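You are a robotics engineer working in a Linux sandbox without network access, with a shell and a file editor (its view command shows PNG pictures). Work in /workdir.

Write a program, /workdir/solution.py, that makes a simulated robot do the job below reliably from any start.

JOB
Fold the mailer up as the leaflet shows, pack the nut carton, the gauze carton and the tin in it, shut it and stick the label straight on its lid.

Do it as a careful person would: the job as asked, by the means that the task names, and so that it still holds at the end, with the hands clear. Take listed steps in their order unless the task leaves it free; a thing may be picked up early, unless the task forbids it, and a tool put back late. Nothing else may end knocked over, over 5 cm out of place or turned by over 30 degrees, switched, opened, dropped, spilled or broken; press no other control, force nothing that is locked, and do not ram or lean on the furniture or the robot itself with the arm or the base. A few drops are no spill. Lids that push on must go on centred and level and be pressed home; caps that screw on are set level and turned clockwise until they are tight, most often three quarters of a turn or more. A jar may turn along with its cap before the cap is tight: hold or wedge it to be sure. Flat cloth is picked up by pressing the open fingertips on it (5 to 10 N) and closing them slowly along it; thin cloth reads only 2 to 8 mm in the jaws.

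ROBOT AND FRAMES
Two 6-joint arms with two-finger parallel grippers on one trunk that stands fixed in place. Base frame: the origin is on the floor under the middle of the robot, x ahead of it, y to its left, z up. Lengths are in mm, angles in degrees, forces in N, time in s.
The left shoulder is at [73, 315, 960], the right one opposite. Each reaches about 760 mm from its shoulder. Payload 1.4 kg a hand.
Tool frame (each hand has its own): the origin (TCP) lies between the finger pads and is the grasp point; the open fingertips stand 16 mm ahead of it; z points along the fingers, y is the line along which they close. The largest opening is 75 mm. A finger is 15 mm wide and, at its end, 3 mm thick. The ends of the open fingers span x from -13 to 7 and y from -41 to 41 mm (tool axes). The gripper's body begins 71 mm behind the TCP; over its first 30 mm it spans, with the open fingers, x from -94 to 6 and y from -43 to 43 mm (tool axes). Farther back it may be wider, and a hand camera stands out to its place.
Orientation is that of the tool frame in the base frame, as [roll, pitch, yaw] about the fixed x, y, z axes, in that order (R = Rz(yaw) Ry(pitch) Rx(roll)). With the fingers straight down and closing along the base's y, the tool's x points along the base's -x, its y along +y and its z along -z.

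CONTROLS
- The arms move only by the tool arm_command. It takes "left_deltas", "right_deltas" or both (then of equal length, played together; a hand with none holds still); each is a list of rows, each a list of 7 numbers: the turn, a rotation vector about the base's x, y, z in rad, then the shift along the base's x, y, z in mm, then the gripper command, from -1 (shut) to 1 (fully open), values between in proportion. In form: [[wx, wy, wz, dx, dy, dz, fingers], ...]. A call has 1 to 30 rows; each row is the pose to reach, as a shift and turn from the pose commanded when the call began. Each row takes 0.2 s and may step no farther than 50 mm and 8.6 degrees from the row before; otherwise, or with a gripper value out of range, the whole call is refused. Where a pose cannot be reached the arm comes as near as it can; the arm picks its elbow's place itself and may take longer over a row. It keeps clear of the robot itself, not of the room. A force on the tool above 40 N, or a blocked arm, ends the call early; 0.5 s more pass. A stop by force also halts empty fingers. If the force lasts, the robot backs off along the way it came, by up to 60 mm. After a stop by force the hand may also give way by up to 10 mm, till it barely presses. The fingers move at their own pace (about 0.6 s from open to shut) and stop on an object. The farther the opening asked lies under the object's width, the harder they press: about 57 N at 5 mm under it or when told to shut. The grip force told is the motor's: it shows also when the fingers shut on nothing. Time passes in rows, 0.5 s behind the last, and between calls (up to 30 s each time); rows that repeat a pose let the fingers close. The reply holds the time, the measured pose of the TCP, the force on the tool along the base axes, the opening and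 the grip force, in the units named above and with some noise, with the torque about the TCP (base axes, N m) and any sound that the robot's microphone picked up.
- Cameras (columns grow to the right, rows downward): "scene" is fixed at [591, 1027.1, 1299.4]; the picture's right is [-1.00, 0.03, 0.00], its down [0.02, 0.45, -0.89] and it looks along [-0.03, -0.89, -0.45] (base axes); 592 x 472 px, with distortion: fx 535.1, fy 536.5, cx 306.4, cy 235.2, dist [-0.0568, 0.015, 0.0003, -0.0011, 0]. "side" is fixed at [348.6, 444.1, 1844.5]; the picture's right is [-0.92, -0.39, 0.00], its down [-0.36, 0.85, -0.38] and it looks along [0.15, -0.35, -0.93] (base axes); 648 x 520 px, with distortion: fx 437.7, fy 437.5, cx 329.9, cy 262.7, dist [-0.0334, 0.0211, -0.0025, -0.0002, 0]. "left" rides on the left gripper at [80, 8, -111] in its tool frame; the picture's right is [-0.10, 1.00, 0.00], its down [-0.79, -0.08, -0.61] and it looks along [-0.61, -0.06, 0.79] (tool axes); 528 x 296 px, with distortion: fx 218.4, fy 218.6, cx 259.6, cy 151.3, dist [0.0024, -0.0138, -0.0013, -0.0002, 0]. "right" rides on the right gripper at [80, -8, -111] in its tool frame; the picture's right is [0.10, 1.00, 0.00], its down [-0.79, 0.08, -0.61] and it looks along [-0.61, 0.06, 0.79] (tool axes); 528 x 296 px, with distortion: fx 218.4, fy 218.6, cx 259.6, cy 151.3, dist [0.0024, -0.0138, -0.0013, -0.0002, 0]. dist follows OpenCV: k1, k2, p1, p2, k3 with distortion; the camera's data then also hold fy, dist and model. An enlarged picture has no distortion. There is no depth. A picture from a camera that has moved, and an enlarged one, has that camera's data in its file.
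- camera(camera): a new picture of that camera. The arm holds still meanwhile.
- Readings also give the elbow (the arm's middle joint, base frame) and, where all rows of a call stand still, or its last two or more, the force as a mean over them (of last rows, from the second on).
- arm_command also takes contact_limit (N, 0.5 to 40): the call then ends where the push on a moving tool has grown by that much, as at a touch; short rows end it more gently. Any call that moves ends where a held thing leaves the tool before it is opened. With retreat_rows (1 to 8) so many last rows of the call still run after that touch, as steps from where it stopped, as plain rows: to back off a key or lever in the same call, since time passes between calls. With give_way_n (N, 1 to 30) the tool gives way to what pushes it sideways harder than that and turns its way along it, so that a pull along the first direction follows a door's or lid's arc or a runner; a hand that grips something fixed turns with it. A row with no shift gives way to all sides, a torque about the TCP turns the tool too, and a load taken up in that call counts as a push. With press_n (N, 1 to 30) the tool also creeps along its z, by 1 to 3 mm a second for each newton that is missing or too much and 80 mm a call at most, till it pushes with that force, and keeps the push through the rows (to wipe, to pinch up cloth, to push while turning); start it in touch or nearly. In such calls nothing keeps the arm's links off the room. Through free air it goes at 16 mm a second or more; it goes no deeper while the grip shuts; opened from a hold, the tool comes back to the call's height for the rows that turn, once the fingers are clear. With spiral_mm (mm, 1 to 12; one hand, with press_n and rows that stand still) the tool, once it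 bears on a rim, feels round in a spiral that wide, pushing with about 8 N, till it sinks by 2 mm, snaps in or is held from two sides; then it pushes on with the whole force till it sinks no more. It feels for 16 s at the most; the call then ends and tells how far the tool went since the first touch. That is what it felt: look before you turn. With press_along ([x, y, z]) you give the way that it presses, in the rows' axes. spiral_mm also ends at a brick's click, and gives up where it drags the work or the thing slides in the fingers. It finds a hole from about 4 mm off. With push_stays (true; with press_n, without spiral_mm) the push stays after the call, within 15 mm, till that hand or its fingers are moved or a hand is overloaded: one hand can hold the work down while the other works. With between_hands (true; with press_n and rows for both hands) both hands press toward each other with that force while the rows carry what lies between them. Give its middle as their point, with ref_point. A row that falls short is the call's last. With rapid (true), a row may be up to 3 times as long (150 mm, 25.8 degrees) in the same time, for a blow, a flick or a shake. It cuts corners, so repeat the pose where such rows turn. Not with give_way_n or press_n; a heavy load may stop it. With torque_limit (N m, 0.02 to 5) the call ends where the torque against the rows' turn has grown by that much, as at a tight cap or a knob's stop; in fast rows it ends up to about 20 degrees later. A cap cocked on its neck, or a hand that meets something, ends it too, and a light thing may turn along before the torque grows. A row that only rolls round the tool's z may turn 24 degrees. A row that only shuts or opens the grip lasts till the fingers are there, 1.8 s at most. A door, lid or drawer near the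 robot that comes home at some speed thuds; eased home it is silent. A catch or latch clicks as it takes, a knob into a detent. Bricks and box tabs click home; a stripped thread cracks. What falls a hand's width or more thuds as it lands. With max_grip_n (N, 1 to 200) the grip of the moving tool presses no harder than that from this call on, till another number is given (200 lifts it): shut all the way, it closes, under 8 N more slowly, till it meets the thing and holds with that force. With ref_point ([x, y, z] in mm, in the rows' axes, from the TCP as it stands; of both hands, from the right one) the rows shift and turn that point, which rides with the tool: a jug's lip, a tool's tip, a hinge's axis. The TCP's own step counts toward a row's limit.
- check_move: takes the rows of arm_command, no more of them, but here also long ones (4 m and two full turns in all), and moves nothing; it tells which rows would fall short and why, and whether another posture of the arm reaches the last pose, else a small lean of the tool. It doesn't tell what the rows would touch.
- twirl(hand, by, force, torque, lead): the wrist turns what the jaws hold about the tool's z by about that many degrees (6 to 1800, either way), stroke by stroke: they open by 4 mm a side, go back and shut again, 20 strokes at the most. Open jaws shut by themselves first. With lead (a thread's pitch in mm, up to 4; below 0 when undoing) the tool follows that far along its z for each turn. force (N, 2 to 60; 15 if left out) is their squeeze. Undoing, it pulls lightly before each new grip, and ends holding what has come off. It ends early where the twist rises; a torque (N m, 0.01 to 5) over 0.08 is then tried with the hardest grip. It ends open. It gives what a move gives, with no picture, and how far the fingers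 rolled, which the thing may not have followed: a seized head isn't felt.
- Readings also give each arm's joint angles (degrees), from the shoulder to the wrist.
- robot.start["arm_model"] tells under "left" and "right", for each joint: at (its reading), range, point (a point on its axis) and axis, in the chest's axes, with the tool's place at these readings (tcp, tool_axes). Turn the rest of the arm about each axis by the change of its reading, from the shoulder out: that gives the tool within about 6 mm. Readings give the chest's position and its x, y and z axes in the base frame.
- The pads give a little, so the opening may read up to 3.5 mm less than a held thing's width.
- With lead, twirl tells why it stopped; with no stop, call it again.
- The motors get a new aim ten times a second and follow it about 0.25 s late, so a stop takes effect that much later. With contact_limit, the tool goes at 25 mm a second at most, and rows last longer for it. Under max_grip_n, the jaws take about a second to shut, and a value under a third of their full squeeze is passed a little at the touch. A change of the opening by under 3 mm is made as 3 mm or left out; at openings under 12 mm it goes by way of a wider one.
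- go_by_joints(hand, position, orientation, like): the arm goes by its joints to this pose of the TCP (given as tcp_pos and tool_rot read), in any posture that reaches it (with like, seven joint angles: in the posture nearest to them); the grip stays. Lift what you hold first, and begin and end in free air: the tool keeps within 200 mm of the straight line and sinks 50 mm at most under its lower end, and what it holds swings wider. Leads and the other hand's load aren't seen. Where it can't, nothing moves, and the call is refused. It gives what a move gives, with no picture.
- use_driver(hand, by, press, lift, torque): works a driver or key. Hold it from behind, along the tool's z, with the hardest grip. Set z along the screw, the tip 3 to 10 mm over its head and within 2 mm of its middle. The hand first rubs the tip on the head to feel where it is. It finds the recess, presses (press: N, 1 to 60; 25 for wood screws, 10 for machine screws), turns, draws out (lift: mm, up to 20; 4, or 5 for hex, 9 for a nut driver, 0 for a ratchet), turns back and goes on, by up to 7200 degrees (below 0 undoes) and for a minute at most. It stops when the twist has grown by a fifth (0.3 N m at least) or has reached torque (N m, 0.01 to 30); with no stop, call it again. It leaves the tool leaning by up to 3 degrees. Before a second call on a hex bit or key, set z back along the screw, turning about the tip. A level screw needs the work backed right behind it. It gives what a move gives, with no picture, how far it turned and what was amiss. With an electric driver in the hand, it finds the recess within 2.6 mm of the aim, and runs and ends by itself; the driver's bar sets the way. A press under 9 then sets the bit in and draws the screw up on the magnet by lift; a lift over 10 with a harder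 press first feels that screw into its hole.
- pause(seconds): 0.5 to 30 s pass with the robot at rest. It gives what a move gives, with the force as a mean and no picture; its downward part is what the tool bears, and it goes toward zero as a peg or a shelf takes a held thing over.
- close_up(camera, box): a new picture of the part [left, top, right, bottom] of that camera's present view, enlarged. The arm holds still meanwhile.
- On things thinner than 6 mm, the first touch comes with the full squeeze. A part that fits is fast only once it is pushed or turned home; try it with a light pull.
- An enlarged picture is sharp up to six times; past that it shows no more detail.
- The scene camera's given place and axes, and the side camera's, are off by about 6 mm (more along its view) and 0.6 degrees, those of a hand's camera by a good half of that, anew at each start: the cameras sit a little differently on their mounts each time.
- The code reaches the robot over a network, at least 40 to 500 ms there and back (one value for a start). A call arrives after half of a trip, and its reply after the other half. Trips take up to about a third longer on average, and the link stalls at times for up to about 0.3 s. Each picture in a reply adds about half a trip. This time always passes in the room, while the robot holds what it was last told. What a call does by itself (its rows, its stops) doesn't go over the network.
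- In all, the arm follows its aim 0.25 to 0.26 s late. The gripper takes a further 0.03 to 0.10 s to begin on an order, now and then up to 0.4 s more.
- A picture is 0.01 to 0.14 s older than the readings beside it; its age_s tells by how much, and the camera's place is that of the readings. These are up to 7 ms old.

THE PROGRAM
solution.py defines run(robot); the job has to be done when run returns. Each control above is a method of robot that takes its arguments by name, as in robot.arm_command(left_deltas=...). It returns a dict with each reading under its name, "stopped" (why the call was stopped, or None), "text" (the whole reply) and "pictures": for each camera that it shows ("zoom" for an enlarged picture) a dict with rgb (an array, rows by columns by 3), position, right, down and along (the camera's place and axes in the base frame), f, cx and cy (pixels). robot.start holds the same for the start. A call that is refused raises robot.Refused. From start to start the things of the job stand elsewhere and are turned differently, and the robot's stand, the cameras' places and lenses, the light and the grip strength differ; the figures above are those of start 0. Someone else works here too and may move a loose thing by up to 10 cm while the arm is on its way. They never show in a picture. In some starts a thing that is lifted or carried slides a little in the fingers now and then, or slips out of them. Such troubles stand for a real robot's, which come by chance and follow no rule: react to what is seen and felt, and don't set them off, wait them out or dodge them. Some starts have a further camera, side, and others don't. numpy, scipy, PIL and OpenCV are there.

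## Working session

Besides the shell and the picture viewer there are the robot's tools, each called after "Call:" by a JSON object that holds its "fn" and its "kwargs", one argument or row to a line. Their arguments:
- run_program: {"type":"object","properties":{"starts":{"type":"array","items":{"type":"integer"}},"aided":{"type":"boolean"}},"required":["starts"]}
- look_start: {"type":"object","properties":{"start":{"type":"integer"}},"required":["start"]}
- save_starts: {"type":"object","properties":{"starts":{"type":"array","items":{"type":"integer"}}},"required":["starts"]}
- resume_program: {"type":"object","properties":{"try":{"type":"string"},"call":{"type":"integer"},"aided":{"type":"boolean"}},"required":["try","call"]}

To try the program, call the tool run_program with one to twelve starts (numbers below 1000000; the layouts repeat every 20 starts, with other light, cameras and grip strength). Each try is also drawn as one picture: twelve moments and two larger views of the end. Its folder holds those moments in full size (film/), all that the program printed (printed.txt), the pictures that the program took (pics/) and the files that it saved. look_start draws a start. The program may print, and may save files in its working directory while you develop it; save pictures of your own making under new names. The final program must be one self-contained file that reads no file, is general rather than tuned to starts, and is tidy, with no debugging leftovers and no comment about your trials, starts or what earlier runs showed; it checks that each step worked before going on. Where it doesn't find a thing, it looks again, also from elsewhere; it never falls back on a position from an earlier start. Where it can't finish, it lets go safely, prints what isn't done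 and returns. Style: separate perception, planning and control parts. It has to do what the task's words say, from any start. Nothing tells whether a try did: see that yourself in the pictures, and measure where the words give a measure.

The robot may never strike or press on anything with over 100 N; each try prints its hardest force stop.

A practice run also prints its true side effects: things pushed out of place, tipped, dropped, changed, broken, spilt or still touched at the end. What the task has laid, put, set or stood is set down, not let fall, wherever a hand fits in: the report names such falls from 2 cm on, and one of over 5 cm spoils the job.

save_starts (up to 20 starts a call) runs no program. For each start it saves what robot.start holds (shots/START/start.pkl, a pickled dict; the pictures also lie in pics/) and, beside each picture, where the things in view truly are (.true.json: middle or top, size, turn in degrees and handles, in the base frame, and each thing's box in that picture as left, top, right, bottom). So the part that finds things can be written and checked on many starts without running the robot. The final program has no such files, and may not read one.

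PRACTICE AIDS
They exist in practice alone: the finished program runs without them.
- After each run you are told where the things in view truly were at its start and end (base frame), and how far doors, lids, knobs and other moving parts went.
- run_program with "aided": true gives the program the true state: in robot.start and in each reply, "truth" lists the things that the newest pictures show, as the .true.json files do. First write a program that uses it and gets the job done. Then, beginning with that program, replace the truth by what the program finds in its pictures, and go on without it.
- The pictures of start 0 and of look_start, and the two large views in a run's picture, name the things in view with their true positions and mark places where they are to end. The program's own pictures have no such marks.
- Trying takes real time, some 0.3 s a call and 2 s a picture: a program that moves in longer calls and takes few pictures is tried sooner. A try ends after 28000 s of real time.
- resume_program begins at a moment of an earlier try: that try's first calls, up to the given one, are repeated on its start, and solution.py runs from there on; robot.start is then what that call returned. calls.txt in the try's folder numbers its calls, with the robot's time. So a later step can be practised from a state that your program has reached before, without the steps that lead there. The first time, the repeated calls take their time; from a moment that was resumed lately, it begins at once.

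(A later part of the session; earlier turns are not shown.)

```bash
cd /workdir; sed -n 1,345p src/plan.py
```

```text
BEAM_FRONT, BEAM_TOP = 166.0, 862.0
HAND_MARGINS = vec(*[0, 2, 5, 7] * 2, 8, 8, 10, 8, 8)
DRAG_PRESS, PRY_GAP, GRIP_DEPTH = 8.0, 66.0, 20.0
FINGER_BACK = vec(-14, 0, 1)
HOME = vec(385, 0, -89)
ACROSS = {'L': -1, 'R': 1}
OTHER = {'left': 'right', 'right': 'left'}


class Failed(Exception):
    """A step could not be done."""


class Moved(Failed):
    """A thing is no longer where it was seen."""


class Goal:
    """A true tool pose to pass through: the opening there, a force to push with, the folds expected by then and the
    panels that the fingers are meant to touch; alone, if the other hand has left by then; snug, by how much the
    usual margins are cut."""

    def __init__(self, pose, gap=None, push=(0, 0, 0), folds=None, touch=(), alone=False, snug=0):
        self.pose, self.gap, self.push = pose, gap, vec(*push)
        self.folds, self.touch, self.alone, self.snug = folds or {}, touch, alone, snug


def thinned(points, cell):
    return points[np.unique(np.round(points / cell).astype(int), axis=0, return_index=True)[1]]


def filled(solid, cell):
    """Points spread through a convex solid."""
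    size = np.linalg.norm(np.ptp(solid, axis=0))
    shares = np.linspace(0, 1, int(size / cell) + 2)[:, None, None, None]
    return thinned((solid[:, None] * shares + solid[None] * (1 - shares)).reshape(-1, 3), cell)


class Shape:
    """Convex solids that move together."""

    def __init__(self, solids, cell):
        planes = [np.unique(ConvexHull(s).equations.round(4), axis=0) for s in solids]
        self.solids, self.planes = solids, np.vstack(planes)
        self.first = np.cumsum([0] + [len(p) for p in planes[:-1]])
        self.points = thinned(np.vstack([filled(s, cell) for s in solids]), cell)
        self.low, self.high = self.points.min(0) - 50, self.points.max(0) + 50

    def distances(self, pose, cloud):
        """From each solid to the nearest point of the cloud, 50 mm at most."""
        local = apply(inverse(pose), cloud)
        local = local[((local > self.low) & (local < self.high)).all(1)]
        if not len(local):
            return np.full(len(self.first), 50.0)
        heights = self.planes[:, :3] @ local.T + self.planes[:, 3:]
        return np.minimum([part.max(0).min() for part in np.split(heights, self.first[1:])], 50)


@lru_cache(None)
def hand_shape(hand, gap):
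    return Shape(hand_solids(hand, gap), 12)


FINGER_POINTS = np.vstack([filled(hand_solids('left', 0)[k], 1.5) for k in (0, 1, 4, 5)])
ARM_SHAPES = [(link, Shape([solid], 25)) for link, solid in ARM_SOLIDS]


def _panel_points():
    grid = np.mgrid[-240:241:8, -128:297:8].reshape(2, -1).T
    points = {}
    for index, name in enumerate(PANELS):
        flat = np.vstack([grid[off_outline(name, grid) < 0], EDGE_POINT[EDGE_PANEL == index]])
        points[name] = np.column_stack([flat, np.full(len(flat), CARD / 2)])
    return points


PANEL_POINTS = _panel_points()


def foremost(R, direction, gap=0.0):
    """The point of the fingertips (tool frame) that leads when the tool, turned by R, goes this way."""
    corners = np.array([(x, k * (gap / 2 + y), 16) for x in (-3, 6) for y in (0, 2) for k in (-1, 1)])
    weights = np.exp(2 * corners @ (R.T @ unit(direction)))
    return weights @ corners / weights.sum()


def placed(R, point, part=TIP):
    """The tool pose that brings this part of the tool to a point."""
    return frame(R, point - R @ part)


def fan(R, leans=(0,), swings=(0,), twists=(0,), weights=(1, 1, 1)):
    """Orientations round R, each with a cost: leant about its x, swung about the closing line, twisted about the
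    fingers; and each of them also half a turn round."""
    out = []
    for angles in product(leans, swings, twists):
        turned = R @ rot((1, 0, 0), angles[0]) @ rot((0, 1, 0), angles[1]) @ rot(UP, angles[2])
        cost = np.dot(weights, np.square(angles)) / 900
        out += [(cost, turned), (cost, turned * (-1, -1, 1))]
    return out


def facing(z, y):
    """Tool orientation with the fingers along z, closing along y."""
    return aim(z, np.cross(y, z))


def elbow_room(shape, frames, arms):
    """What is left over the margin to the other arm; it counts for less than room elsewhere."""
    return 0.5 * min(shape.distances(frames[6], arms).min() - 8,
                     *(part.distances(frames[link], arms)[0] - 8 for link, part in ARM_SHAPES[1:]))


def beam_room(points):
    return np.maximum(points[:, 0] - BEAM_FRONT, points[:, 2] - BEAM_TOP).min()


class Planner:
    """Finds hand orientations and ways that are in reach and clear of everything."""

    def __init__(self, world):
        self.world, self.solids, self.things, self.laden = world, {}, {}, set()
        self.random = np.random.default_rng(0)

    def avoid(self, name, solid):
        self.solids[name], self.things[name] = solid, filled(solid, np.ptp(solid, axis=0).max() / 14)

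    def table_room(self, places):
        """For each place (x, y, yaw), how far the flat blank stays from the other things."""
        taken, origin = np.zeros((700, 700), np.uint8), vec(-200, -700)
        for solid in self.solids.values():
            cv2.fillConvexPoly(taken, cv2.convexHull(np.round((solid[:, :2] - origin) / 2).astype(np.int32)), 1)
        taken[:, :int(BEAM_FRONT - 40 - origin[0]) // 2] = 1
        free = 2 * (cv2.distanceTransform(1 - taken, cv2.DIST_L2, 5) - cv2.distanceTransform(taken, cv2.DIST_L2, 5))
        x, y, turn = places[..., 0], places[..., 1], np.radians(places[..., 2])
        c, s, room = np.cos(turn), np.sin(turn), np.inf
        for u, v in thinned(EDGE_POINT, 9):
            cells = np.clip(np.round((np.stack([x + c * u - s * v, y + s * u + c * v], -1) - origin) / 2), 0, 699).astype(int)
            room = np.minimum(room, free[cells[..., 1], cells[..., 0]])
        return room

    def home(self):
        """The best place (x, y, yaw) to fold the blank in."""
        places = HOME + np.moveaxis(np.mgrid[-10:16:5, -120:121:3, -12:13:2], 0, -1).reshape(-1, 3)
        room = self.table_room(places)
        cost = np.square((places - HOME) / (10, 100, 4)).sum(1) + np.maximum(0, 5 - room) ** 2 / 6 + np.maximum(0, 1 - room / 30)
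        return places[cost.argmin()]

    def way_home(self, home, table_edge):
        """Places through which the blank can be dragged home, from where it lies."""
        cell, first = vec(15, 15, 7.5), (-4, -18, -24)
        places = home + cell * (np.moveaxis(np.indices((22, 37, 49)), 0, -1) + first)
        cost = 1 + np.maximum(0, 20 - self.table_room(places)) ** 2 / 40 + np.maximum(0, places[..., 0] - 450) / 60
        cost += np.maximum(0, table_edge + 90 - places[..., 0] + 45 * np.sin(np.radians(places[..., 2])))
        now = self.world.x[[0, 1, 5]] - home
        start = tuple(np.clip(np.round(vec(*now[:2], wrap(now[2])) / cell) - first, 0, np.subtract(cost.shape, 1)).astype(int))
        steps = [(step, np.linalg.norm(step)) for step in product((-1, 0, 1), repeat=3) if any(step)]
        todo, onward = [(0.0, tuple(-i for i in first), None)], {}
        while start not in onward:
            total, node, towards = heappop(todo)
            if node not in onward:
                onward[node] = towards
                for step, length in steps:
                    near = tuple(a + b for a, b in zip(node, step))
                    if near not in onward and all(0 <= i < n for i, n in zip(near, cost.shape)):
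                        heappush(todo, (total + length * cost[near], near, node))
        way, node = [self.world.ground], onward[start] or start
        while node:
            way.append(flat_frame(*places[node]))
            node = onward[node]
        return way

    def mailer_cloud(self, folds=None, panels=PANELS):
        frames = self.world.panels(**(folds or {}))
        cloud = np.vstack([np.zeros((0, 3))] + [apply(frames[name], PANEL_POINTS[name]) for name in panels])
        return cloud[cloud[:, 2] > TABLE + 4]

    def commanded(self, hand, q, push):
        """The joint angles that the robot is told, and checks for collisions with itself."""
        return q - self.world.x[self.world.at[hand]][:6] + (strain(hand, q, push) if push is not None and push.any() else 0)

    def arm_cloud(self, hand, pose, gap, push=None):
        points, q = hand_shape(hand, round(gap)).points, joints_for(hand, pose)
        if q is None:
            return apply(pose, points)
        parts = []
        for frames in link_frames(hand, q), link_frames(hand, self.commanded(hand, q, push)):
            parts += [apply(frames[6], points)] + [apply(frames[link], shape.points) for link, shape in ARM_SHAPES]
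        return thinned(np.vstack(parts), 12)

    def swept(self, hand, goals):
        return thinned(np.vstack([self.arm_cloud(hand, g.pose, g.gap, g.push) for g in goals]), 12)

    def room(self, folds=None, without=()):
        return np.vstack([self.mailer_cloud(folds, [p for p in PANELS if p not in without]), *self.things.values()])

    def joint_room(self, hand, q, push=None):
        """How many degrees the tightest joint has left while it pushes."""
        both = np.array([self.commanded(hand, q, None), self.commanded(hand, q, push)])
        return min((both - LIMITS[:, 0]).min(), (LIMITS[:, 1] - both).min(), both[:, 2].min() - 25) - 3

    def reaches(self, hand, pose):
        q = joints_for(hand, pose)
        return q is not None and self.joint_room(hand, q) > -2

    def clearance(self, hand, q, gap, room, arms, tips=None):
        """What is left over the margins round the arm. Fingertips may touch unless they are given a margin."""
        frames, shape = link_frames(hand, q), hand_shape(hand, round(gap))
        heights = np.array([(solid @ frames[6][2, :3]).min() for solid in shape.solids]) + frames[6][2, 3] - TABLE - CARD
        left = np.minimum(shape.distances(frames[6], room), heights)
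        if tips is None:
            left[[0, 4]] = 50
        left = (left - np.maximum(HAND_MARGINS, tips or 0)).min()
        if tips and hand in self.laden:
            tip = apply(frames[6], TIP)
            left = min(left, np.linalg.norm(room - tip, axis=1).min(initial=tip[2] - TABLE) - 50)
        own = np.vstack([apply(frames[6], shape.points)] + [apply(frames[k], s.points) for k, s in ARM_SHAPES[1:]])
        left = min(left, beam_room(own) - 8)
        for link, part in ARM_SHAPES:
            left = min(left, part.distances(frames[link], room[::4] if link > 1 else own[:len(shape.points)])[0] - (6 if link > 1 else 15))
        return min(left, elbow_room(shape, frames, arms))

    def rate(self, hand, goals, arms, rooms, limit=np.inf):
        """What these goals cost for want of room; infinite if they are out of reach, collide or cost over the limit."""
        joints = [joints_for(hand, g.pose) for g in goals]
        if not goals or any(q is None or self.joint_room(hand, q) < 0 for q in joints):
            return np.inf
        slack = min(self.joint_room(hand, q, g.push) for q, g in zip(joints, goals))
        cost, tight = np.inf if slack < 0 else max(0, 1 - slack / 8) ** 2, 0.0
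        for q, goal in sorted(zip(joints, goals), key=lambda _: self.random.random()):
            if cost + tight >= limit:
                return np.inf
            key = (*goal.folds.items(), *goal.touch)
            if key not in rooms:
                rooms[key] = self.room(goal.folds, goal.touch), self.mailer_cloud(goal.folds, goal.touch)
            room, touched = rooms[key]
            touched = touched[(touched - goal.pose[:3, 3]) @ goal.pose[:3, 2] < -38]
            left = goal.snug + self.clearance(hand, q, goal.gap, np.vstack([room, touched]), arms[:0] if goal.alone else arms)
            if goal.push.any():
                told = link_frames(hand, self.commanded(hand, q, goal.push))
                left = min(left, elbow_room(hand_shape(hand, round(goal.gap)), told, arms),
                           beam_room(apply(told[6], hand_shape(hand, round(goal.gap)).points)))
            tight = max(tight, np.inf if left < -4 else 2 * max(0, 1 - left / 8) ** 2 + 2 * max(0, -left))
        return cost + tight

    def choose(self, hand, options, path, arms=np.zeros((0, 3))):
        """Of options (cost, *arguments), the one whose path(*arguments) is cheapest, counting want of room. Returns its
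        cost and its goals. A list of paths is gone through in turn, the options being orientations."""
        if isinstance(path, list):
            return self.chain(hand, options, path, arms)
        rooms, best = {}, (np.inf, None)
        for cost, *arguments in sorted(options, key=lambda option: option[0]):
            if cost >= best[0]:
                break
            goals = path(*arguments)
            cost += self.rate(hand, goals, arms, rooms, best[0] - cost)
            if cost < best[0]:
                best = cost, goals
        if best[1] is None:
            raise Failed(f'no clear pose for the {hand} hand')
        return best

    def chain(self, hand, turns, stages, arms):
        """Best-first search for an orientation at each stage that differs little from the one before."""
        flat, order = np.array([R.ravel() for _, R in turns]), count()
        todo = sorted((cost, next(order), 0, i, [], False) for i, (cost, _) in enumerate(turns))
        rooms, rated, passed = {}, set(), 0
        while todo and passed < 1500:
            cost, _, stage, i, goals, known = heappop(todo)
            if known and stage == len(stages) - 1:
                return cost / len(stages) + 1, goals
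            if known:
                passed += 1
                angles = np.degrees(np.arccos(np.clip((flat @ flat[i] - 1) / 2, -1, 1)))
                for k in np.flatnonzero(angles < 19):
                    heappush(todo, (cost + turns[k][0] + (angles[k] / 25) ** 2 - 1, next(order), stage + 1, k, goals, False))
            elif (stage, i) not in rated:
                rated.add((stage, i))
                more = stages[stage](turns[i][1])
                cost += self.rate(hand, more, arms, rooms)
                if cost < np.inf:
                    heappush(todo, (cost, next(order), stage, i, goals + more, True))
        raise Failed(f'the {hand} hand gets no farther than stage {max(rated)[0]} of its stroke')

    def route(self, hand, start, end, gap, arms):
        """Joint angles along a clear way between two poses."""
        room, a, b = self.room(), joints_for(hand, start), joints_for(hand, end)
        if a is None or b is None:
            raise Failed(f'the {hand} hand cannot get there')
        ends = [(q, min(0.0, self.clearance(hand, q, gap, room, arms, 14) - 1)) for q in (a, b)]

        def steps(p, q):
            return np.linspace(p, q, int(np.abs((q - p) * (1, 1, 1, .6, .5, .3)).max() / 1.5) + 2)[1:]

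        def clear(p, q):
            for s in self.random.permutation(steps(p, q)):
                allowed = min(0.0, *(short * (1 - np.abs(s - e).max() / 25) for e, short in ends))
                if self.clearance(hand, s, gap, room, arms, 14) < allowed:
                    return False
            return True

        def beside(pose, spread):
            shift = self.random.uniform(0, spread) * UP - self.random.uniform(0, spread) * pose[:3, 2]
            turn = rot_of(self.random.normal(0, spread / 500, 3))
            q = joints_for(hand, frame(turn @ pose[:3, :3], pose[:3, 3] + shift + self.random.normal(0, spread / 3, 3)))
            return q if q is not None and self.joint_room(hand, q) > 0 else None

        trees, way = ([[a]], [[b]]), [a, b] if clear(a, b) else None
        for attempt in range(400):
            if way:
                break
            mine, theirs = trees[attempt % 2], trees[1 - attempt % 2]
            branch = mine[self.random.integers(len(mine))]
            q = beside(link_frames(hand, branch[-1])[6], self.random.uniform(30, 130))
            if q is not None and clear(branch[-1], q):
                mine.append(branch + [q])
                meet = min(theirs, key=lambda other: np.abs(other[-1] - q).sum())
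                if clear(q, meet[-1]):
                    way = (mine[-1] + meet[::-1])[::-1 if attempt % 2 else 1]
        if not way:
            raise Failed(f'no clear way for the {hand} hand')
        for i in range(len(way) - 2, 0, -1):
            if clear(way[i - 1], way[i + 1]):
                del way[i]
        return [s for p, q in zip(way, way[1:]) for s in steps(p, q)[::-2][::-1]]


def viewing(hand, target, bearing, dip, distance, rolls=(0,)):
    """The hand's camera looks at a point, from about this far, along about this bearing and dip."""
    def path(turn, steeper, farther, off, roll):
        along = rot(UP, bearing + turn) @ rot((0, 1, 0), min(dip + steeper, 89))[:, 0]
        right = rot(along, roll) @ unit(np.cross(UP, along))
        axes = rot(right, off - 16) @ np.column_stack([right, np.cross(along, right), along])
        return [Goal(frame(axes, target - along * (distance + farther)) @ inverse(MOUNTS[hand]), 0)]
    changes = product(range(-40, 41, 10), range(-18, 19, 6), (-50, 0, 50), (-6, 0, 6), rolls)
    return [(np.square(np.divide(c, (25, 15, 70, 15, 200))).sum(), *c) for c in changes], path


def hovering(hand, middle, ahead, aside, height, lean, slant, twist, gap):
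    """The hand hovers near a point on the table; ahead and aside are seen from its shoulder."""
    out = unit((middle - BASE[hand]) * (1, 1, 0))
    across = np.cross(UP, out)
    turns = fan(aim(lean * out + slant * across - UP, rot(UP, twist) @ -out), (-12, 0, 12), (-12, 0, 12))
```

```bash
cd /workdir; sed -n 346,700p src/plan.py
```

```text
    return turns, lambda R: [Goal(frame(R, middle + ahead * out + aside * across + height * UP), gap)]


def dragging(world, hand, places, table_edge):
    """The shut fingertips bear on the flat blank, to the hand's side of its middle, and go with it through places."""
    frames = world.panels()
    spots = np.vstack([p[(off_outline(name, p) < -18) & (apply(frames[name], p)[:, 2] < TABLE + 6)] for name, p in PANEL_POINTS.items()])
    tracks = np.array([apply(place, spots) for place in places])
    middle = tracks.mean((0, 1))
    wanted = (min(middle[0], 420), middle[1] + 100 * SIDE[hand], middle[2])
    track = tracks[:, np.argmin(np.linalg.norm(tracks - wanted, axis=2).mean(0) +
                                1000 * (tracks[..., 0].min(0) < table_edge + 35))] + CARD / 2 * UP
    ways = np.diff(track, axis=0)
    ways /= np.linalg.norm(ways, axis=1)[:, None] + 2

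    def path(R):
        part = foremost(R, -UP)
        goals = [Goal(placed(R, track[0] + up * UP, part), 0) for up in (35, 6, -1)]
        goals += [Goal(placed(R, p, part), 0, DRAG_PRESS * (0.6 * way - UP)) for p, way in zip(track, [0 * UP, *ways])]
        return goals + [Goal(placed(R, track[-1] + 35 * UP, part), 0)]
    ahead = unit((track.mean(0) - BASE[hand]) * (1, 1, 0))
    return fan(aim(0.3 * ahead - UP, -ahead), (-10, 0, 10), range(-24, 25, 8), weights=(2, 2, 0)), path


def edge_track(world, creases, panel, edge, inward, angles):
    """For each angle of these creases: the folds, where a point of the panel's edge is, and the way into the panel."""
    for angle in angles:
        folds = dict.fromkeys(creases, angle)
        F = world.panels(**folds)[panel]
        yield folds, apply(F, (*edge, 0)), F[:3, :3] @ unit((*inward, 0))


def rear_pad(R, ahead, gap, depth):
    """A point on the pad that faces ahead, this far from the finger's end."""
    return vec(foremost(R, -UP, gap)[0], np.sign(-R[:, 1] @ ahead) * gap / 2, TIP[2] - depth)


def prying(world, creases, panel, edge, inward, force, angle):
    """One finger's pad lies flush on the cut edge of a flat panel, carries it up by friction and sets it down again."""
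    angles = angle * vec(0, .2, .5, .75, 1)
    arc = list(edge_track(world, creases, panel, edge, inward, angles))
    _, start, ahead = arc[0]

    def path(R):
        pad = rear_pad(R, ahead, PRY_GAP, 0.5)
        goals = [Goal(placed(R, start - back * ahead + up * UP, pad), PRY_GAP) for back, up in ((12, 45), (9, 10), (7, 0))]
        goals += [Goal(placed(rot(np.cross(UP, ahead), 0.6 * a) @ R, p, pad), PRY_GAP, force * way - 4 * UP * (a == 0), folds)
                  for a, (folds, p, way) in zip(angles, arc)]
        return goals
    return fan(facing(0.1 * ahead - UP, ahead), swings=range(-32, 33, 8), weights=(0, 3, 0)), path


def taking(world, creases, panel, edge, inward, force, angle, states):
    """One finger reaches under a slightly raised edge and lifts it until the panel lies between the open fingers, which
    then shut and carry it through these states."""
    now = world.folds[creases[-1]]
    shares = np.linspace(0, 1, 7)
    arc = list(edge_track(world, creases, panel, edge, inward, now + shares * (angle - now)))
    start, ahead = arc[0][1], unit(arc[0][2] * (1, 1, 0))
    face = np.cross(arc[-1][2], np.cross(UP, ahead))
    under = np.clip(start[2] - TABLE, 3, GRIP_DEPTH)

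    def path(R):
        pad = rear_pad(R, ahead, PRY_GAP, under)
        goals = [Goal(placed(R, start - back * ahead + up * UP, pad), PRY_GAP) for back, up in ((20, 50), (12, 10), (9, 0))]
        end = facing(R[:, 2] - (R[:, 2] @ face) * face, np.sign(R[:, 1] @ face) * face)
        for s, (folds, p, way) in zip(shares, arc):
            pad[2] = TIP[2] - under - (GRIP_DEPTH - under) * max(0, 2 * s - 1)
            push = force * min(1, 2 - 2 * s) * unit(way + ahead)
            goals.append(Goal(placed(blend(frame(R), frame(end), s)[:3, :3], p, pad), PRY_GAP, push, folds))
        grip = placed(end, p + CARD / 2 * face, pad * (1, 0, 1))
        return goals + [Goal(pose, 0, folds=state, touch=(panel,), alone=state is not folds)
                        for pose, state in zip(carrying(world, grip, panel, [folds] + states), [folds] + states)]
    return fan(facing(0.33 * ahead - UP, ahead), (-4, 0, 4), range(-32, 33, 8), weights=(9, 3, 0)), path


def carrying(world, pose, panel, states):
    """The poses of a tool that grips a panel while the mailer goes through these states, from the first on."""
    frames = [world.panels(**folds)[panel] for folds in states]
    return [F @ inverse(frames[0]) @ pose for F in frames]


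def behind(F, panel, edge, inward, depth, R, finger=0):
    """The tool pose in which the shut fingers (or the one on this side), reaching this far past an edge, just touch the
    panel's outer face; None if they stand too steeply to it."""
    slant = np.arcsin(max(0, -F[:3, 2] @ R[:, 2]))
    for share in (1, .75, .5) if slant < np.radians(48) else ():
        pose = placed(R, apply(F, (*(edge + share * depth * np.cos(slant) * unit(inward)), 0)), foremost(R, F[:3, 2]))
        local = apply(inverse(F) @ pose, FINGER_POINTS[FINGER_POINTS[:, 1] * finger >= 0])
        pose[:3, 3] -= local[off_outline(panel, local) <= 0, 2].max(initial=0) * F[:3, 2]
        if above_table(pose) is pose:
            return pose


def above_table(pose):
    short = TABLE + 2.5 - apply(pose, foremost(pose[:3, :3], -UP))[2]
    return frame(p=short * UP) @ pose if short > 0 else pose


def leaving(goal, F, inward, depth, room):
    """Two goals that take the fingers off a panel's outer face and out from behind it."""
    away = unit(-F[:3, 2] - 2 * max(F[2, 2], 0) * F[:3, :2] @ unit(inward))
    near = above_table(frame(p=room * away) @ goal.pose)
    return [Goal(pose, 0, folds=goal.folds) for pose in (near, frame(p=8 * away - (depth + 25) * near[:3, 2]) @ near)]


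SWEEPS = {'front': ('front', (-25, -123.9), (0, 1), 15, (0, .5, -1), range(-24, 37, 12), (1, .3, .1)),
          'back': ('tuck', (-71.9, 255), (1, 0), 32, (1, .3, -.4), range(-36, 37, 12), (.3, .3, .03))}
WALL_BENDING = 120.0


def sweeping(world, wall, angle, squeeze):
    """The shut fingers push the front wall from outside, or the back wall by the tuck flap's side, round its crease and
    ease it back. At the peak they push harder by the squeeze."""
    G, now = world.ground[:3, :3], world.folds[wall]
    panel, edge, inward, depth, pointing, leans, weights = SWEEPS[wall]
    lever = (edge + depth * unit(inward) - PANELS[wall][1]) @ PANELS[wall][2]
    arc = [(a, min(1, (a - now) / 35) * WALL_BENDING / lever + squeeze * (a == angle))
           for a in np.linspace(now, angle, int((angle - now) / 15) + 2)]
    arc += [(a, 0) for a in np.linspace(angle, max(now, 0.6 * angle), 4)[1:]]
    arc = [(a, force, world.panels(tilt=0, **{wall: a})[panel]) for a, force in arc]

    def stage(i, R):
        a, force, F = arc[i]
        goal = Goal(behind(F, panel, edge, inward, depth, R), 0, force * F[:3, 2], {'tilt': 0, wall: a}, (panel,))
        if goal.pose is None or -F[:3, 2] @ R[:, 2] > 0.65:
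            return []
        if i == len(arc) - 1:
            return [goal] + leaving(goal, F, inward, depth, 10 + lever / 8)
        return [goal] if i else leaving(goal, F, inward, depth, 10)[::-1] + [goal]
    turns = fan(facing(G @ pointing, G[:, 1]), leans, range(-36, 37, 12), range(-84, 85, 14), weights)
    return turns, [partial(stage, i) for i in range(len(arc))]


GRIPS = {'front': ('front', 38, -94, 37), 'back': ('lid', 58, 210, 52), 'tuck': ('tuck', -5, 255, 42)}


def grasping(world, hand, wall, states):
    """The fingers take a wall from above (the back wall by the lid), on the hand's own side, and carry it through
    these states."""
    panel, x, y, lean = GRIPS[wall]
    F, k = world.panels()[panel], -SIDE[hand]

    def path(R, inward):
        pose, touch = placed(R, apply(F, (k * (x - inward), y, CARD / 2))), tuple(carried_by(panel))
        goals = [Goal(pose @ frame(p=-back * UP), 36, touch=touch) for back in (60, 0)]
        poses = carrying(world, pose, panel, [{}] + states)[1:]
        return goals + [Goal(P, 0, folds=folds, touch=touch, alone=True) for P, folds in zip(poses, states)]
    along = F[:3, :2] @ (-k * np.tan(np.radians(lean)), -np.sign(y))
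    turns = fan(facing(along, F[:3, 2]), swings=range(-15, 16, 5), weights=(0, 5, 0))
    return [(cost + inward / 12, R, inward) for cost, R in turns for inward in (0, 12, 24, 36)], path


def turning(world, name, angle):
    """The shut fingertips take an ear or a wing round its upright crease and ease it back."""
    k, m, G, now = ACROSS[name[-1]], -1 if name.startswith('front') else 1, world.ground[:3, :3], world.folds[name]
    x, y, most = (129, 186, 1.5) if name.startswith('wing') else (121, 90, 1.0)

    def stage(a, force, end, R):
        F = world.panels(**{name: a})[name]
        pose = behind(F, name, (x * k, y * m), (0, -m), 0, R)
        if pose is None or -apply(inverse(F) @ pose, foremost(R, F[:3, 2]))[2] > 8:
            return []
        goal = Goal(pose, 0, force * F[:3, 2], {name: a}, (name,))
        return ([goal] + leaving(goal, F, (0, -m), 30, 14))[::end] if end else [goal]
    stages = [partial(stage, a, min(most, (a - now) / 25), -1 if a == now else 0)
              for a in np.linspace(now, angle, int((angle - now) / 15) + 2)]
    stages += [partial(stage, a, 0, int(a == 90)) for a in (130, 110, 90)]
    return fan(facing(G @ (-.4 * k, .2 + .2 * m, -1), G[:, 1]), range(-27, 28, 9), range(-27, 28, 9), range(-84, 85, 12), (.3, .3, .05)), stages


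def raising(world, tag):
    """While the mailer is rolled away from it, one finger's pad gets far under a side flap, and raises it as the mailer
    comes down."""
    k, G, name = ACROSS[tag], world.ground[:3, :3], 'outer' + tag
    now, panel = world.folds[name], 'inner' + tag
    lift = max(0, 37 - now) * 145 / (233 + resting_edge(world.folds, 'RL'[k > 0]))
    angles = [*np.linspace(now, 88, int((88 - now) / 11) + 2), 70, 52]

    def stage(i, R):
        folds = {name: angles[i], 'roll': -k * lift * max(0, 1 - i / 4)}
        F, outside = world.panels(**folds)[panel], np.sign(k * G[:, 0] @ R[:, 1])
        pose, gap = behind(F, panel, (k * 233, -10), (-k, 0), 46, R, outside), max(30, 66 - 9 * i)
        if pose is None or -F[:3, 2] @ R[:, 2] > 0.6:
            return []
        force = np.interp(i, (0, 1, 3, 5), (0, 2, 2.2, 1)) * (i < len(angles) - 2)
        goal = Goal(pose @ frame(p=(0, -outside * gap / 2, 0)), gap, force * F[:3, 2], folds, (name, 'top' + tag, panel))
        off = [Goal(frame(p=F[:3, :3] @ (k * out, 0, -9)) @ goal.pose, gap + 8, folds=folds, touch=goal.touch) for out in (0, 66)]
        return off[::-1] * (i == 0) + [goal] + off * (i == len(angles) - 1)
    turns = fan(facing(G @ (-k, .45, -1), G @ (1, 0, -k)), range(-24, 25, 6), range(-24, 25, 6), (0,), (1, .5, 0))
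    return turns, [partial(stage, i) for i in range(len(angles))]


def rolling(world, tag):
    """One finger rolls the inner wall of a raised side flap over and down; then both fingers pinch the double wall."""
    k, G = ACROSS[tag], world.ground
    panel, edge, inward = 'inner' + tag, (k * 233, -10), (-k, 0)
    creases = [name + tag for name in ('outer', 'top', 'inner')]
    now = min(world.folds[creases[0]], 85)
    totals = np.r_[np.linspace(now, 90, int((90 - now) / 13) + 2), np.linspace(105, 250, 11)]
    begun = [now, *(np.clip(world.folds[name], 0, 70) for name in creases[1:])]

    def stage(total, R):
        folds = {name: np.clip(total - 90 * i, begun[i], 90) for i, name in enumerate(creases)}
        F, across = world.panels(**folds)[panel], k * G[:3, 0] @ R[:, 1]
        pose = behind(F, panel, edge, inward, 25, R, -np.sign(across))
        if pose is None or (total > 200 and abs(across) < 0.99):
            return []
        gap = np.clip(99 - k * apply(inverse(G) @ pose, TIP)[0], 0, 75) if total > 100 else 0
        force = np.interp(total, (90, 120, 150), (1, 3.5, 2)) * (total > now)
        goal = Goal(pose @ frame(p=(0, np.sign(across) * gap / 2, 0)), gap, force * F[:3, 2], folds,
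                    (*creases, 'front_ear' + tag, 'back_ear' + tag))
        if total == totals[-1]:
            middle = frame(p=G[:3, :3] @ ((k * 84.8, 0, 24) - apply(inverse(G) @ pose, TIP) * (1, 0, 1))) @ pose
            return [goal] + [Goal(middle @ frame(p=-back * UP), 34, folds=dict.fromkeys(creases, 90), touch=goal.touch)
                             for back in (0, 100)]
        return [goal] if total > now else leaving(goal, F, inward, 25, 20)[::-1] + [goal]
    turns = fan(facing(G[:3, :3] @ (0, .45, -1), G[:3, 0]), range(-54, 55, 9), range(-24, 25, 6), (0,), (.2, .5, 0))
    return turns, [partial(stage, total) for total in totals]


def holding(world, hand, spots, force, states):
    """The shut fingertips press a flat panel on the table, at one of these spots (cost, x, y), while the mailer goes
    through these states."""
    inward, rocked = world.ground[:3, 0] * SIDE[hand], world.panels()['base']
    turns = fan(facing(0.3 * inward - UP, world.ground[:3, 1]), range(-45, 46, 15), range(-36, 37, 12), (-45, 0, 45, 90),
                (.5, .5, .01))

    def path(R, spot):
        p, part = apply(world.ground, (*spot, CARD)), foremost(R, -UP)
        above = p + max(0, apply(rocked, (*spot, 0))[2] - TABLE) * UP
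        goals = [Goal(placed(R, above - 30 * R[:, 2], part), 0), Goal(placed(R, above + 6 * UP, part), 0),
                 Goal(placed(R, p - UP, part), 0, folds=states[0])]
        return goals + [Goal(placed(R, p, part), 0, -force * UP, folds) for folds in states]
    return [(cost + more + max(0, R[:, 0] @ inward), R, spot) for cost, R in turns for more, *spot in spots], path


BERTHS = {'gauze carton': ((23, 24), (27, 29), -11), 'tin': ((25, -22), (29, -17), 5), 'nut carton': ((-28, 3), (-32, 3), -6)}


def packing(world, name, pose):
    """The fingers take an item, which stands in this pose, by its sides, set it down in the mailer and slide it into
    its berth. BERTHS has these two spots, and how far ahead of its middle the item is held."""
    width, floor, (*spots, ahead) = ITEMS[name][0], world.ground @ frame(p=CARD * UP), BERTHS[name]

    def path(lean, more, turn):
        take = pose @ frame(rot(UP, turn)) @ reaching_in(lean + more, 0, ahead)
        put, end = (floor @ reaching_in(lean, x, y + ahead) for x, y in spots)
        goals = [(take, up, width + 22) for up in (45, 20, 0)] + [(take, 50, width)]
        goals += [(put, up, width) for up in (90, 24, 1)] + [(end, 0, width + 6)]
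        return [Goal(frame(p=up * UP) @ P, gap, snug=6) for P, up, gap in goals]
    lean = np.interp(np.mean(spots, 0)[1] + ahead, (-18, -3, 5, 17), (26, 34, 38, 40))
    turns = range(0, 360, 30) if name == 'tin' else (0, 180)
    return [(abs(off) / 4 + abs(more) / 3, lean + off, more, turn)
            for off, more, turn in product((-2, 0, 2), (-12, -6, 0, 7, 14), turns)], path


def reaching_in(lean, x, y):
    """The pose, over a floor, of fingers that close along its x and lean towards its front."""
    R = aim(rot((1, 0, 0), lean) @ -UP, (0, -1, 0))
    return placed(R, vec(x, y, 3.5), foremost(R, -UP))


def pressing(world, hand, x, y, z, gap, force, lean, states=({},)):
    """The fingertips, lined up across the mailer and leaning to the hand's side, bear on a spot from above."""
    G = world.ground
    p = apply(G, (x, y, z))

    def path(R):
        part = foremost(R, -UP, gap)
        goals = [Goal(placed(R, p + up * UP, part), gap) for up in (30, 5)]
        return goals + [Goal(placed(R, p, part), gap, -force * UP, folds) for folds in states]
    down = G[:3, :3] @ (SIDE[hand] * np.tan(np.radians(lean)), 0, -1)
    return fan(facing(down, G[:3, 0]), range(-10, 11, 5), range(-30, 31, 10), weights=(9, 1, 0)), path


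def closing(world, hand, spot, angles, force):
    """The shut fingertips stay on one spot of the lid and push it through these angles."""
    G = world.ground[:3, :3]

    def stage(i, R):
        folds = dict(lid=angles[i])
        F = world.panels(**folds)['lid']
        pose = placed(R, apply(F, (*spot, 0)), foremost(R, F[:3, 2]))
        local = apply(inverse(F) @ pose, FINGER_POINTS)
        sunk = local[off_outline('lid', local) <= 0, 2].max(initial=0)
        if sunk > (8 if angles[i] < 40 else 1):
            return []
        goal = Goal(frame(p=-sunk * F[:3, 2]) @ pose, 0, force * F[:3, 2] * (angles[i] > angles[max(0, i - 1)]), folds, ('lid', 'tuck'))
        off = [Goal(frame(p=-14 * F[:3, 2]) @ goal.pose @ frame(p=-back * UP), 0, folds=folds) for back in (0, 30)]
        return off[::-1] * (i == 0) + [goal] + off * (i == len(angles) - 1)
    turns = fan(facing(G @ (0.4 * SIDE[hand], 0.2, -1), G[:, 0]), range(-32, 33, 8), range(-24, 25, 8), range(-75, 76, 15), (.3, .1, .05))
    return turns, [partial(stage, i) for i in range(len(angles))]


def flap_folds(y, z):
    """The folds of lid and tuck flap that bring the flap's edge to this place over the upright mailer."""
    lid, flap = 103.8, 63.4
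    chord = vec(54.1 - y, z - 72.6)
    tuck = np.arccos(np.clip((chord @ chord - lid ** 2 - flap ** 2) / (2 * lid * flap), -1, 1))
    lean = np.arctan2(*chord) - np.arctan2(flap * np.sin(tuck), lid + flap * np.cos(tuck))
    return dict(back=90, lid=np.degrees(lean), tuck=np.degrees(tuck))


def tucking(world, hand):
    """The backs of the shut fingers push the tuck flap's edge towards the lid's hinge, so that the lid rises, until it
    is over the inside; there they dip behind the front wall, like a shoehorn."""
    G = world.ground
    _, y0, z0 = apply(inverse(G) @ world.panels()['tuck'], (0, 292.4, CARD / 2))
    track = [(y0, z0)] * 3 + list(np.linspace((y0, z0), (-48, 100), 5)[1:]) + [(-33, 99), (-33, 81)]
    offs = [(-20, 50), (-12, 0)] + [(0, 0)] * (len(track) - 2)

    def path(R):
        goals = [Goal(placed(R, apply(G, (20 * SIDE[hand], y + dy, z + dz)), FINGER_BACK), 0,
                      min(2.0, (y - y0) / 5) * G[:3, 1], flap_folds(y, z), ('tuck',), snug=3)
                 for (y, z), (dy, dz) in zip(track, offs)]
        goals[-1].pose = about(apply(goals[-1].pose, TIP), G[:3, 0], 6) @ goals[-1].pose
        return goals
    leant = aim(G[:3, :3] @ rot((1, 0, 0), 35) @ -UP, -G[:3, 1])
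    return fan(leant, range(-20, 21, 10), (-4, 0, 4), weights=(1, 20, 0))[::2], path


LABEL_SPOT, LABEL_HOLD, LABEL_DROOP = vec(15, 2, 72), 31.0, 6.0


def peeling(label):
    """The fingers, sloping down to it, pinch the label's overhanging end by its faces and lift it off the feeder."""
    def path(swing, slope, side):
        R = rot((-1, 0, 0), slope) @ rot(UP, swing) @ facing((0, 1, 0), side * UP)
        track = (-70, 0, 22), (-LABEL_HOLD, 0, 22), (-LABEL_HOLD - 2, 90, 0)
        return [Goal(label @ placed(R, vec(0, y, z)), gap) for y, z, gap in track]
    return [(abs(swing - 20) / 15 + abs(slope - 30) / 4, swing, slope, side)
            for swing, slope, side in product(range(0, 41, 5), (26, 30, 34), (1, -1))], path


def flush_grip(label, pose):
    """The tool's pose in the label's frame, once fingers that shut in this pose have turned it flush with their pads."""
    grip = inverse(label) @ pose
    return about(apply(grip, TIP), (1, 0, 0), np.degrees(np.arctan2(-grip[2, 2], grip[1, 2]))) @ grip


def laying(world, grip):
    """The fingers, which have this pose in the label's frame, set its far end on the lid and lower the rest."""
    def path(slope):
        track = (-37, 90), (-21, 55), (-26, 40), (-31, 25), (-35, 10)
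        return [Goal(world.ground @ frame(rot((-1, 0, 0), slope), LABEL_SPOT + (0, y, z)) @ frame(p=(0, LABEL_HOLD, 0)) @ grip,
                     0, snug=4) for y, z in track]
    return [(abs(slope - 32) / 4, slope) for slope in range(28, 47, 2)], path
```

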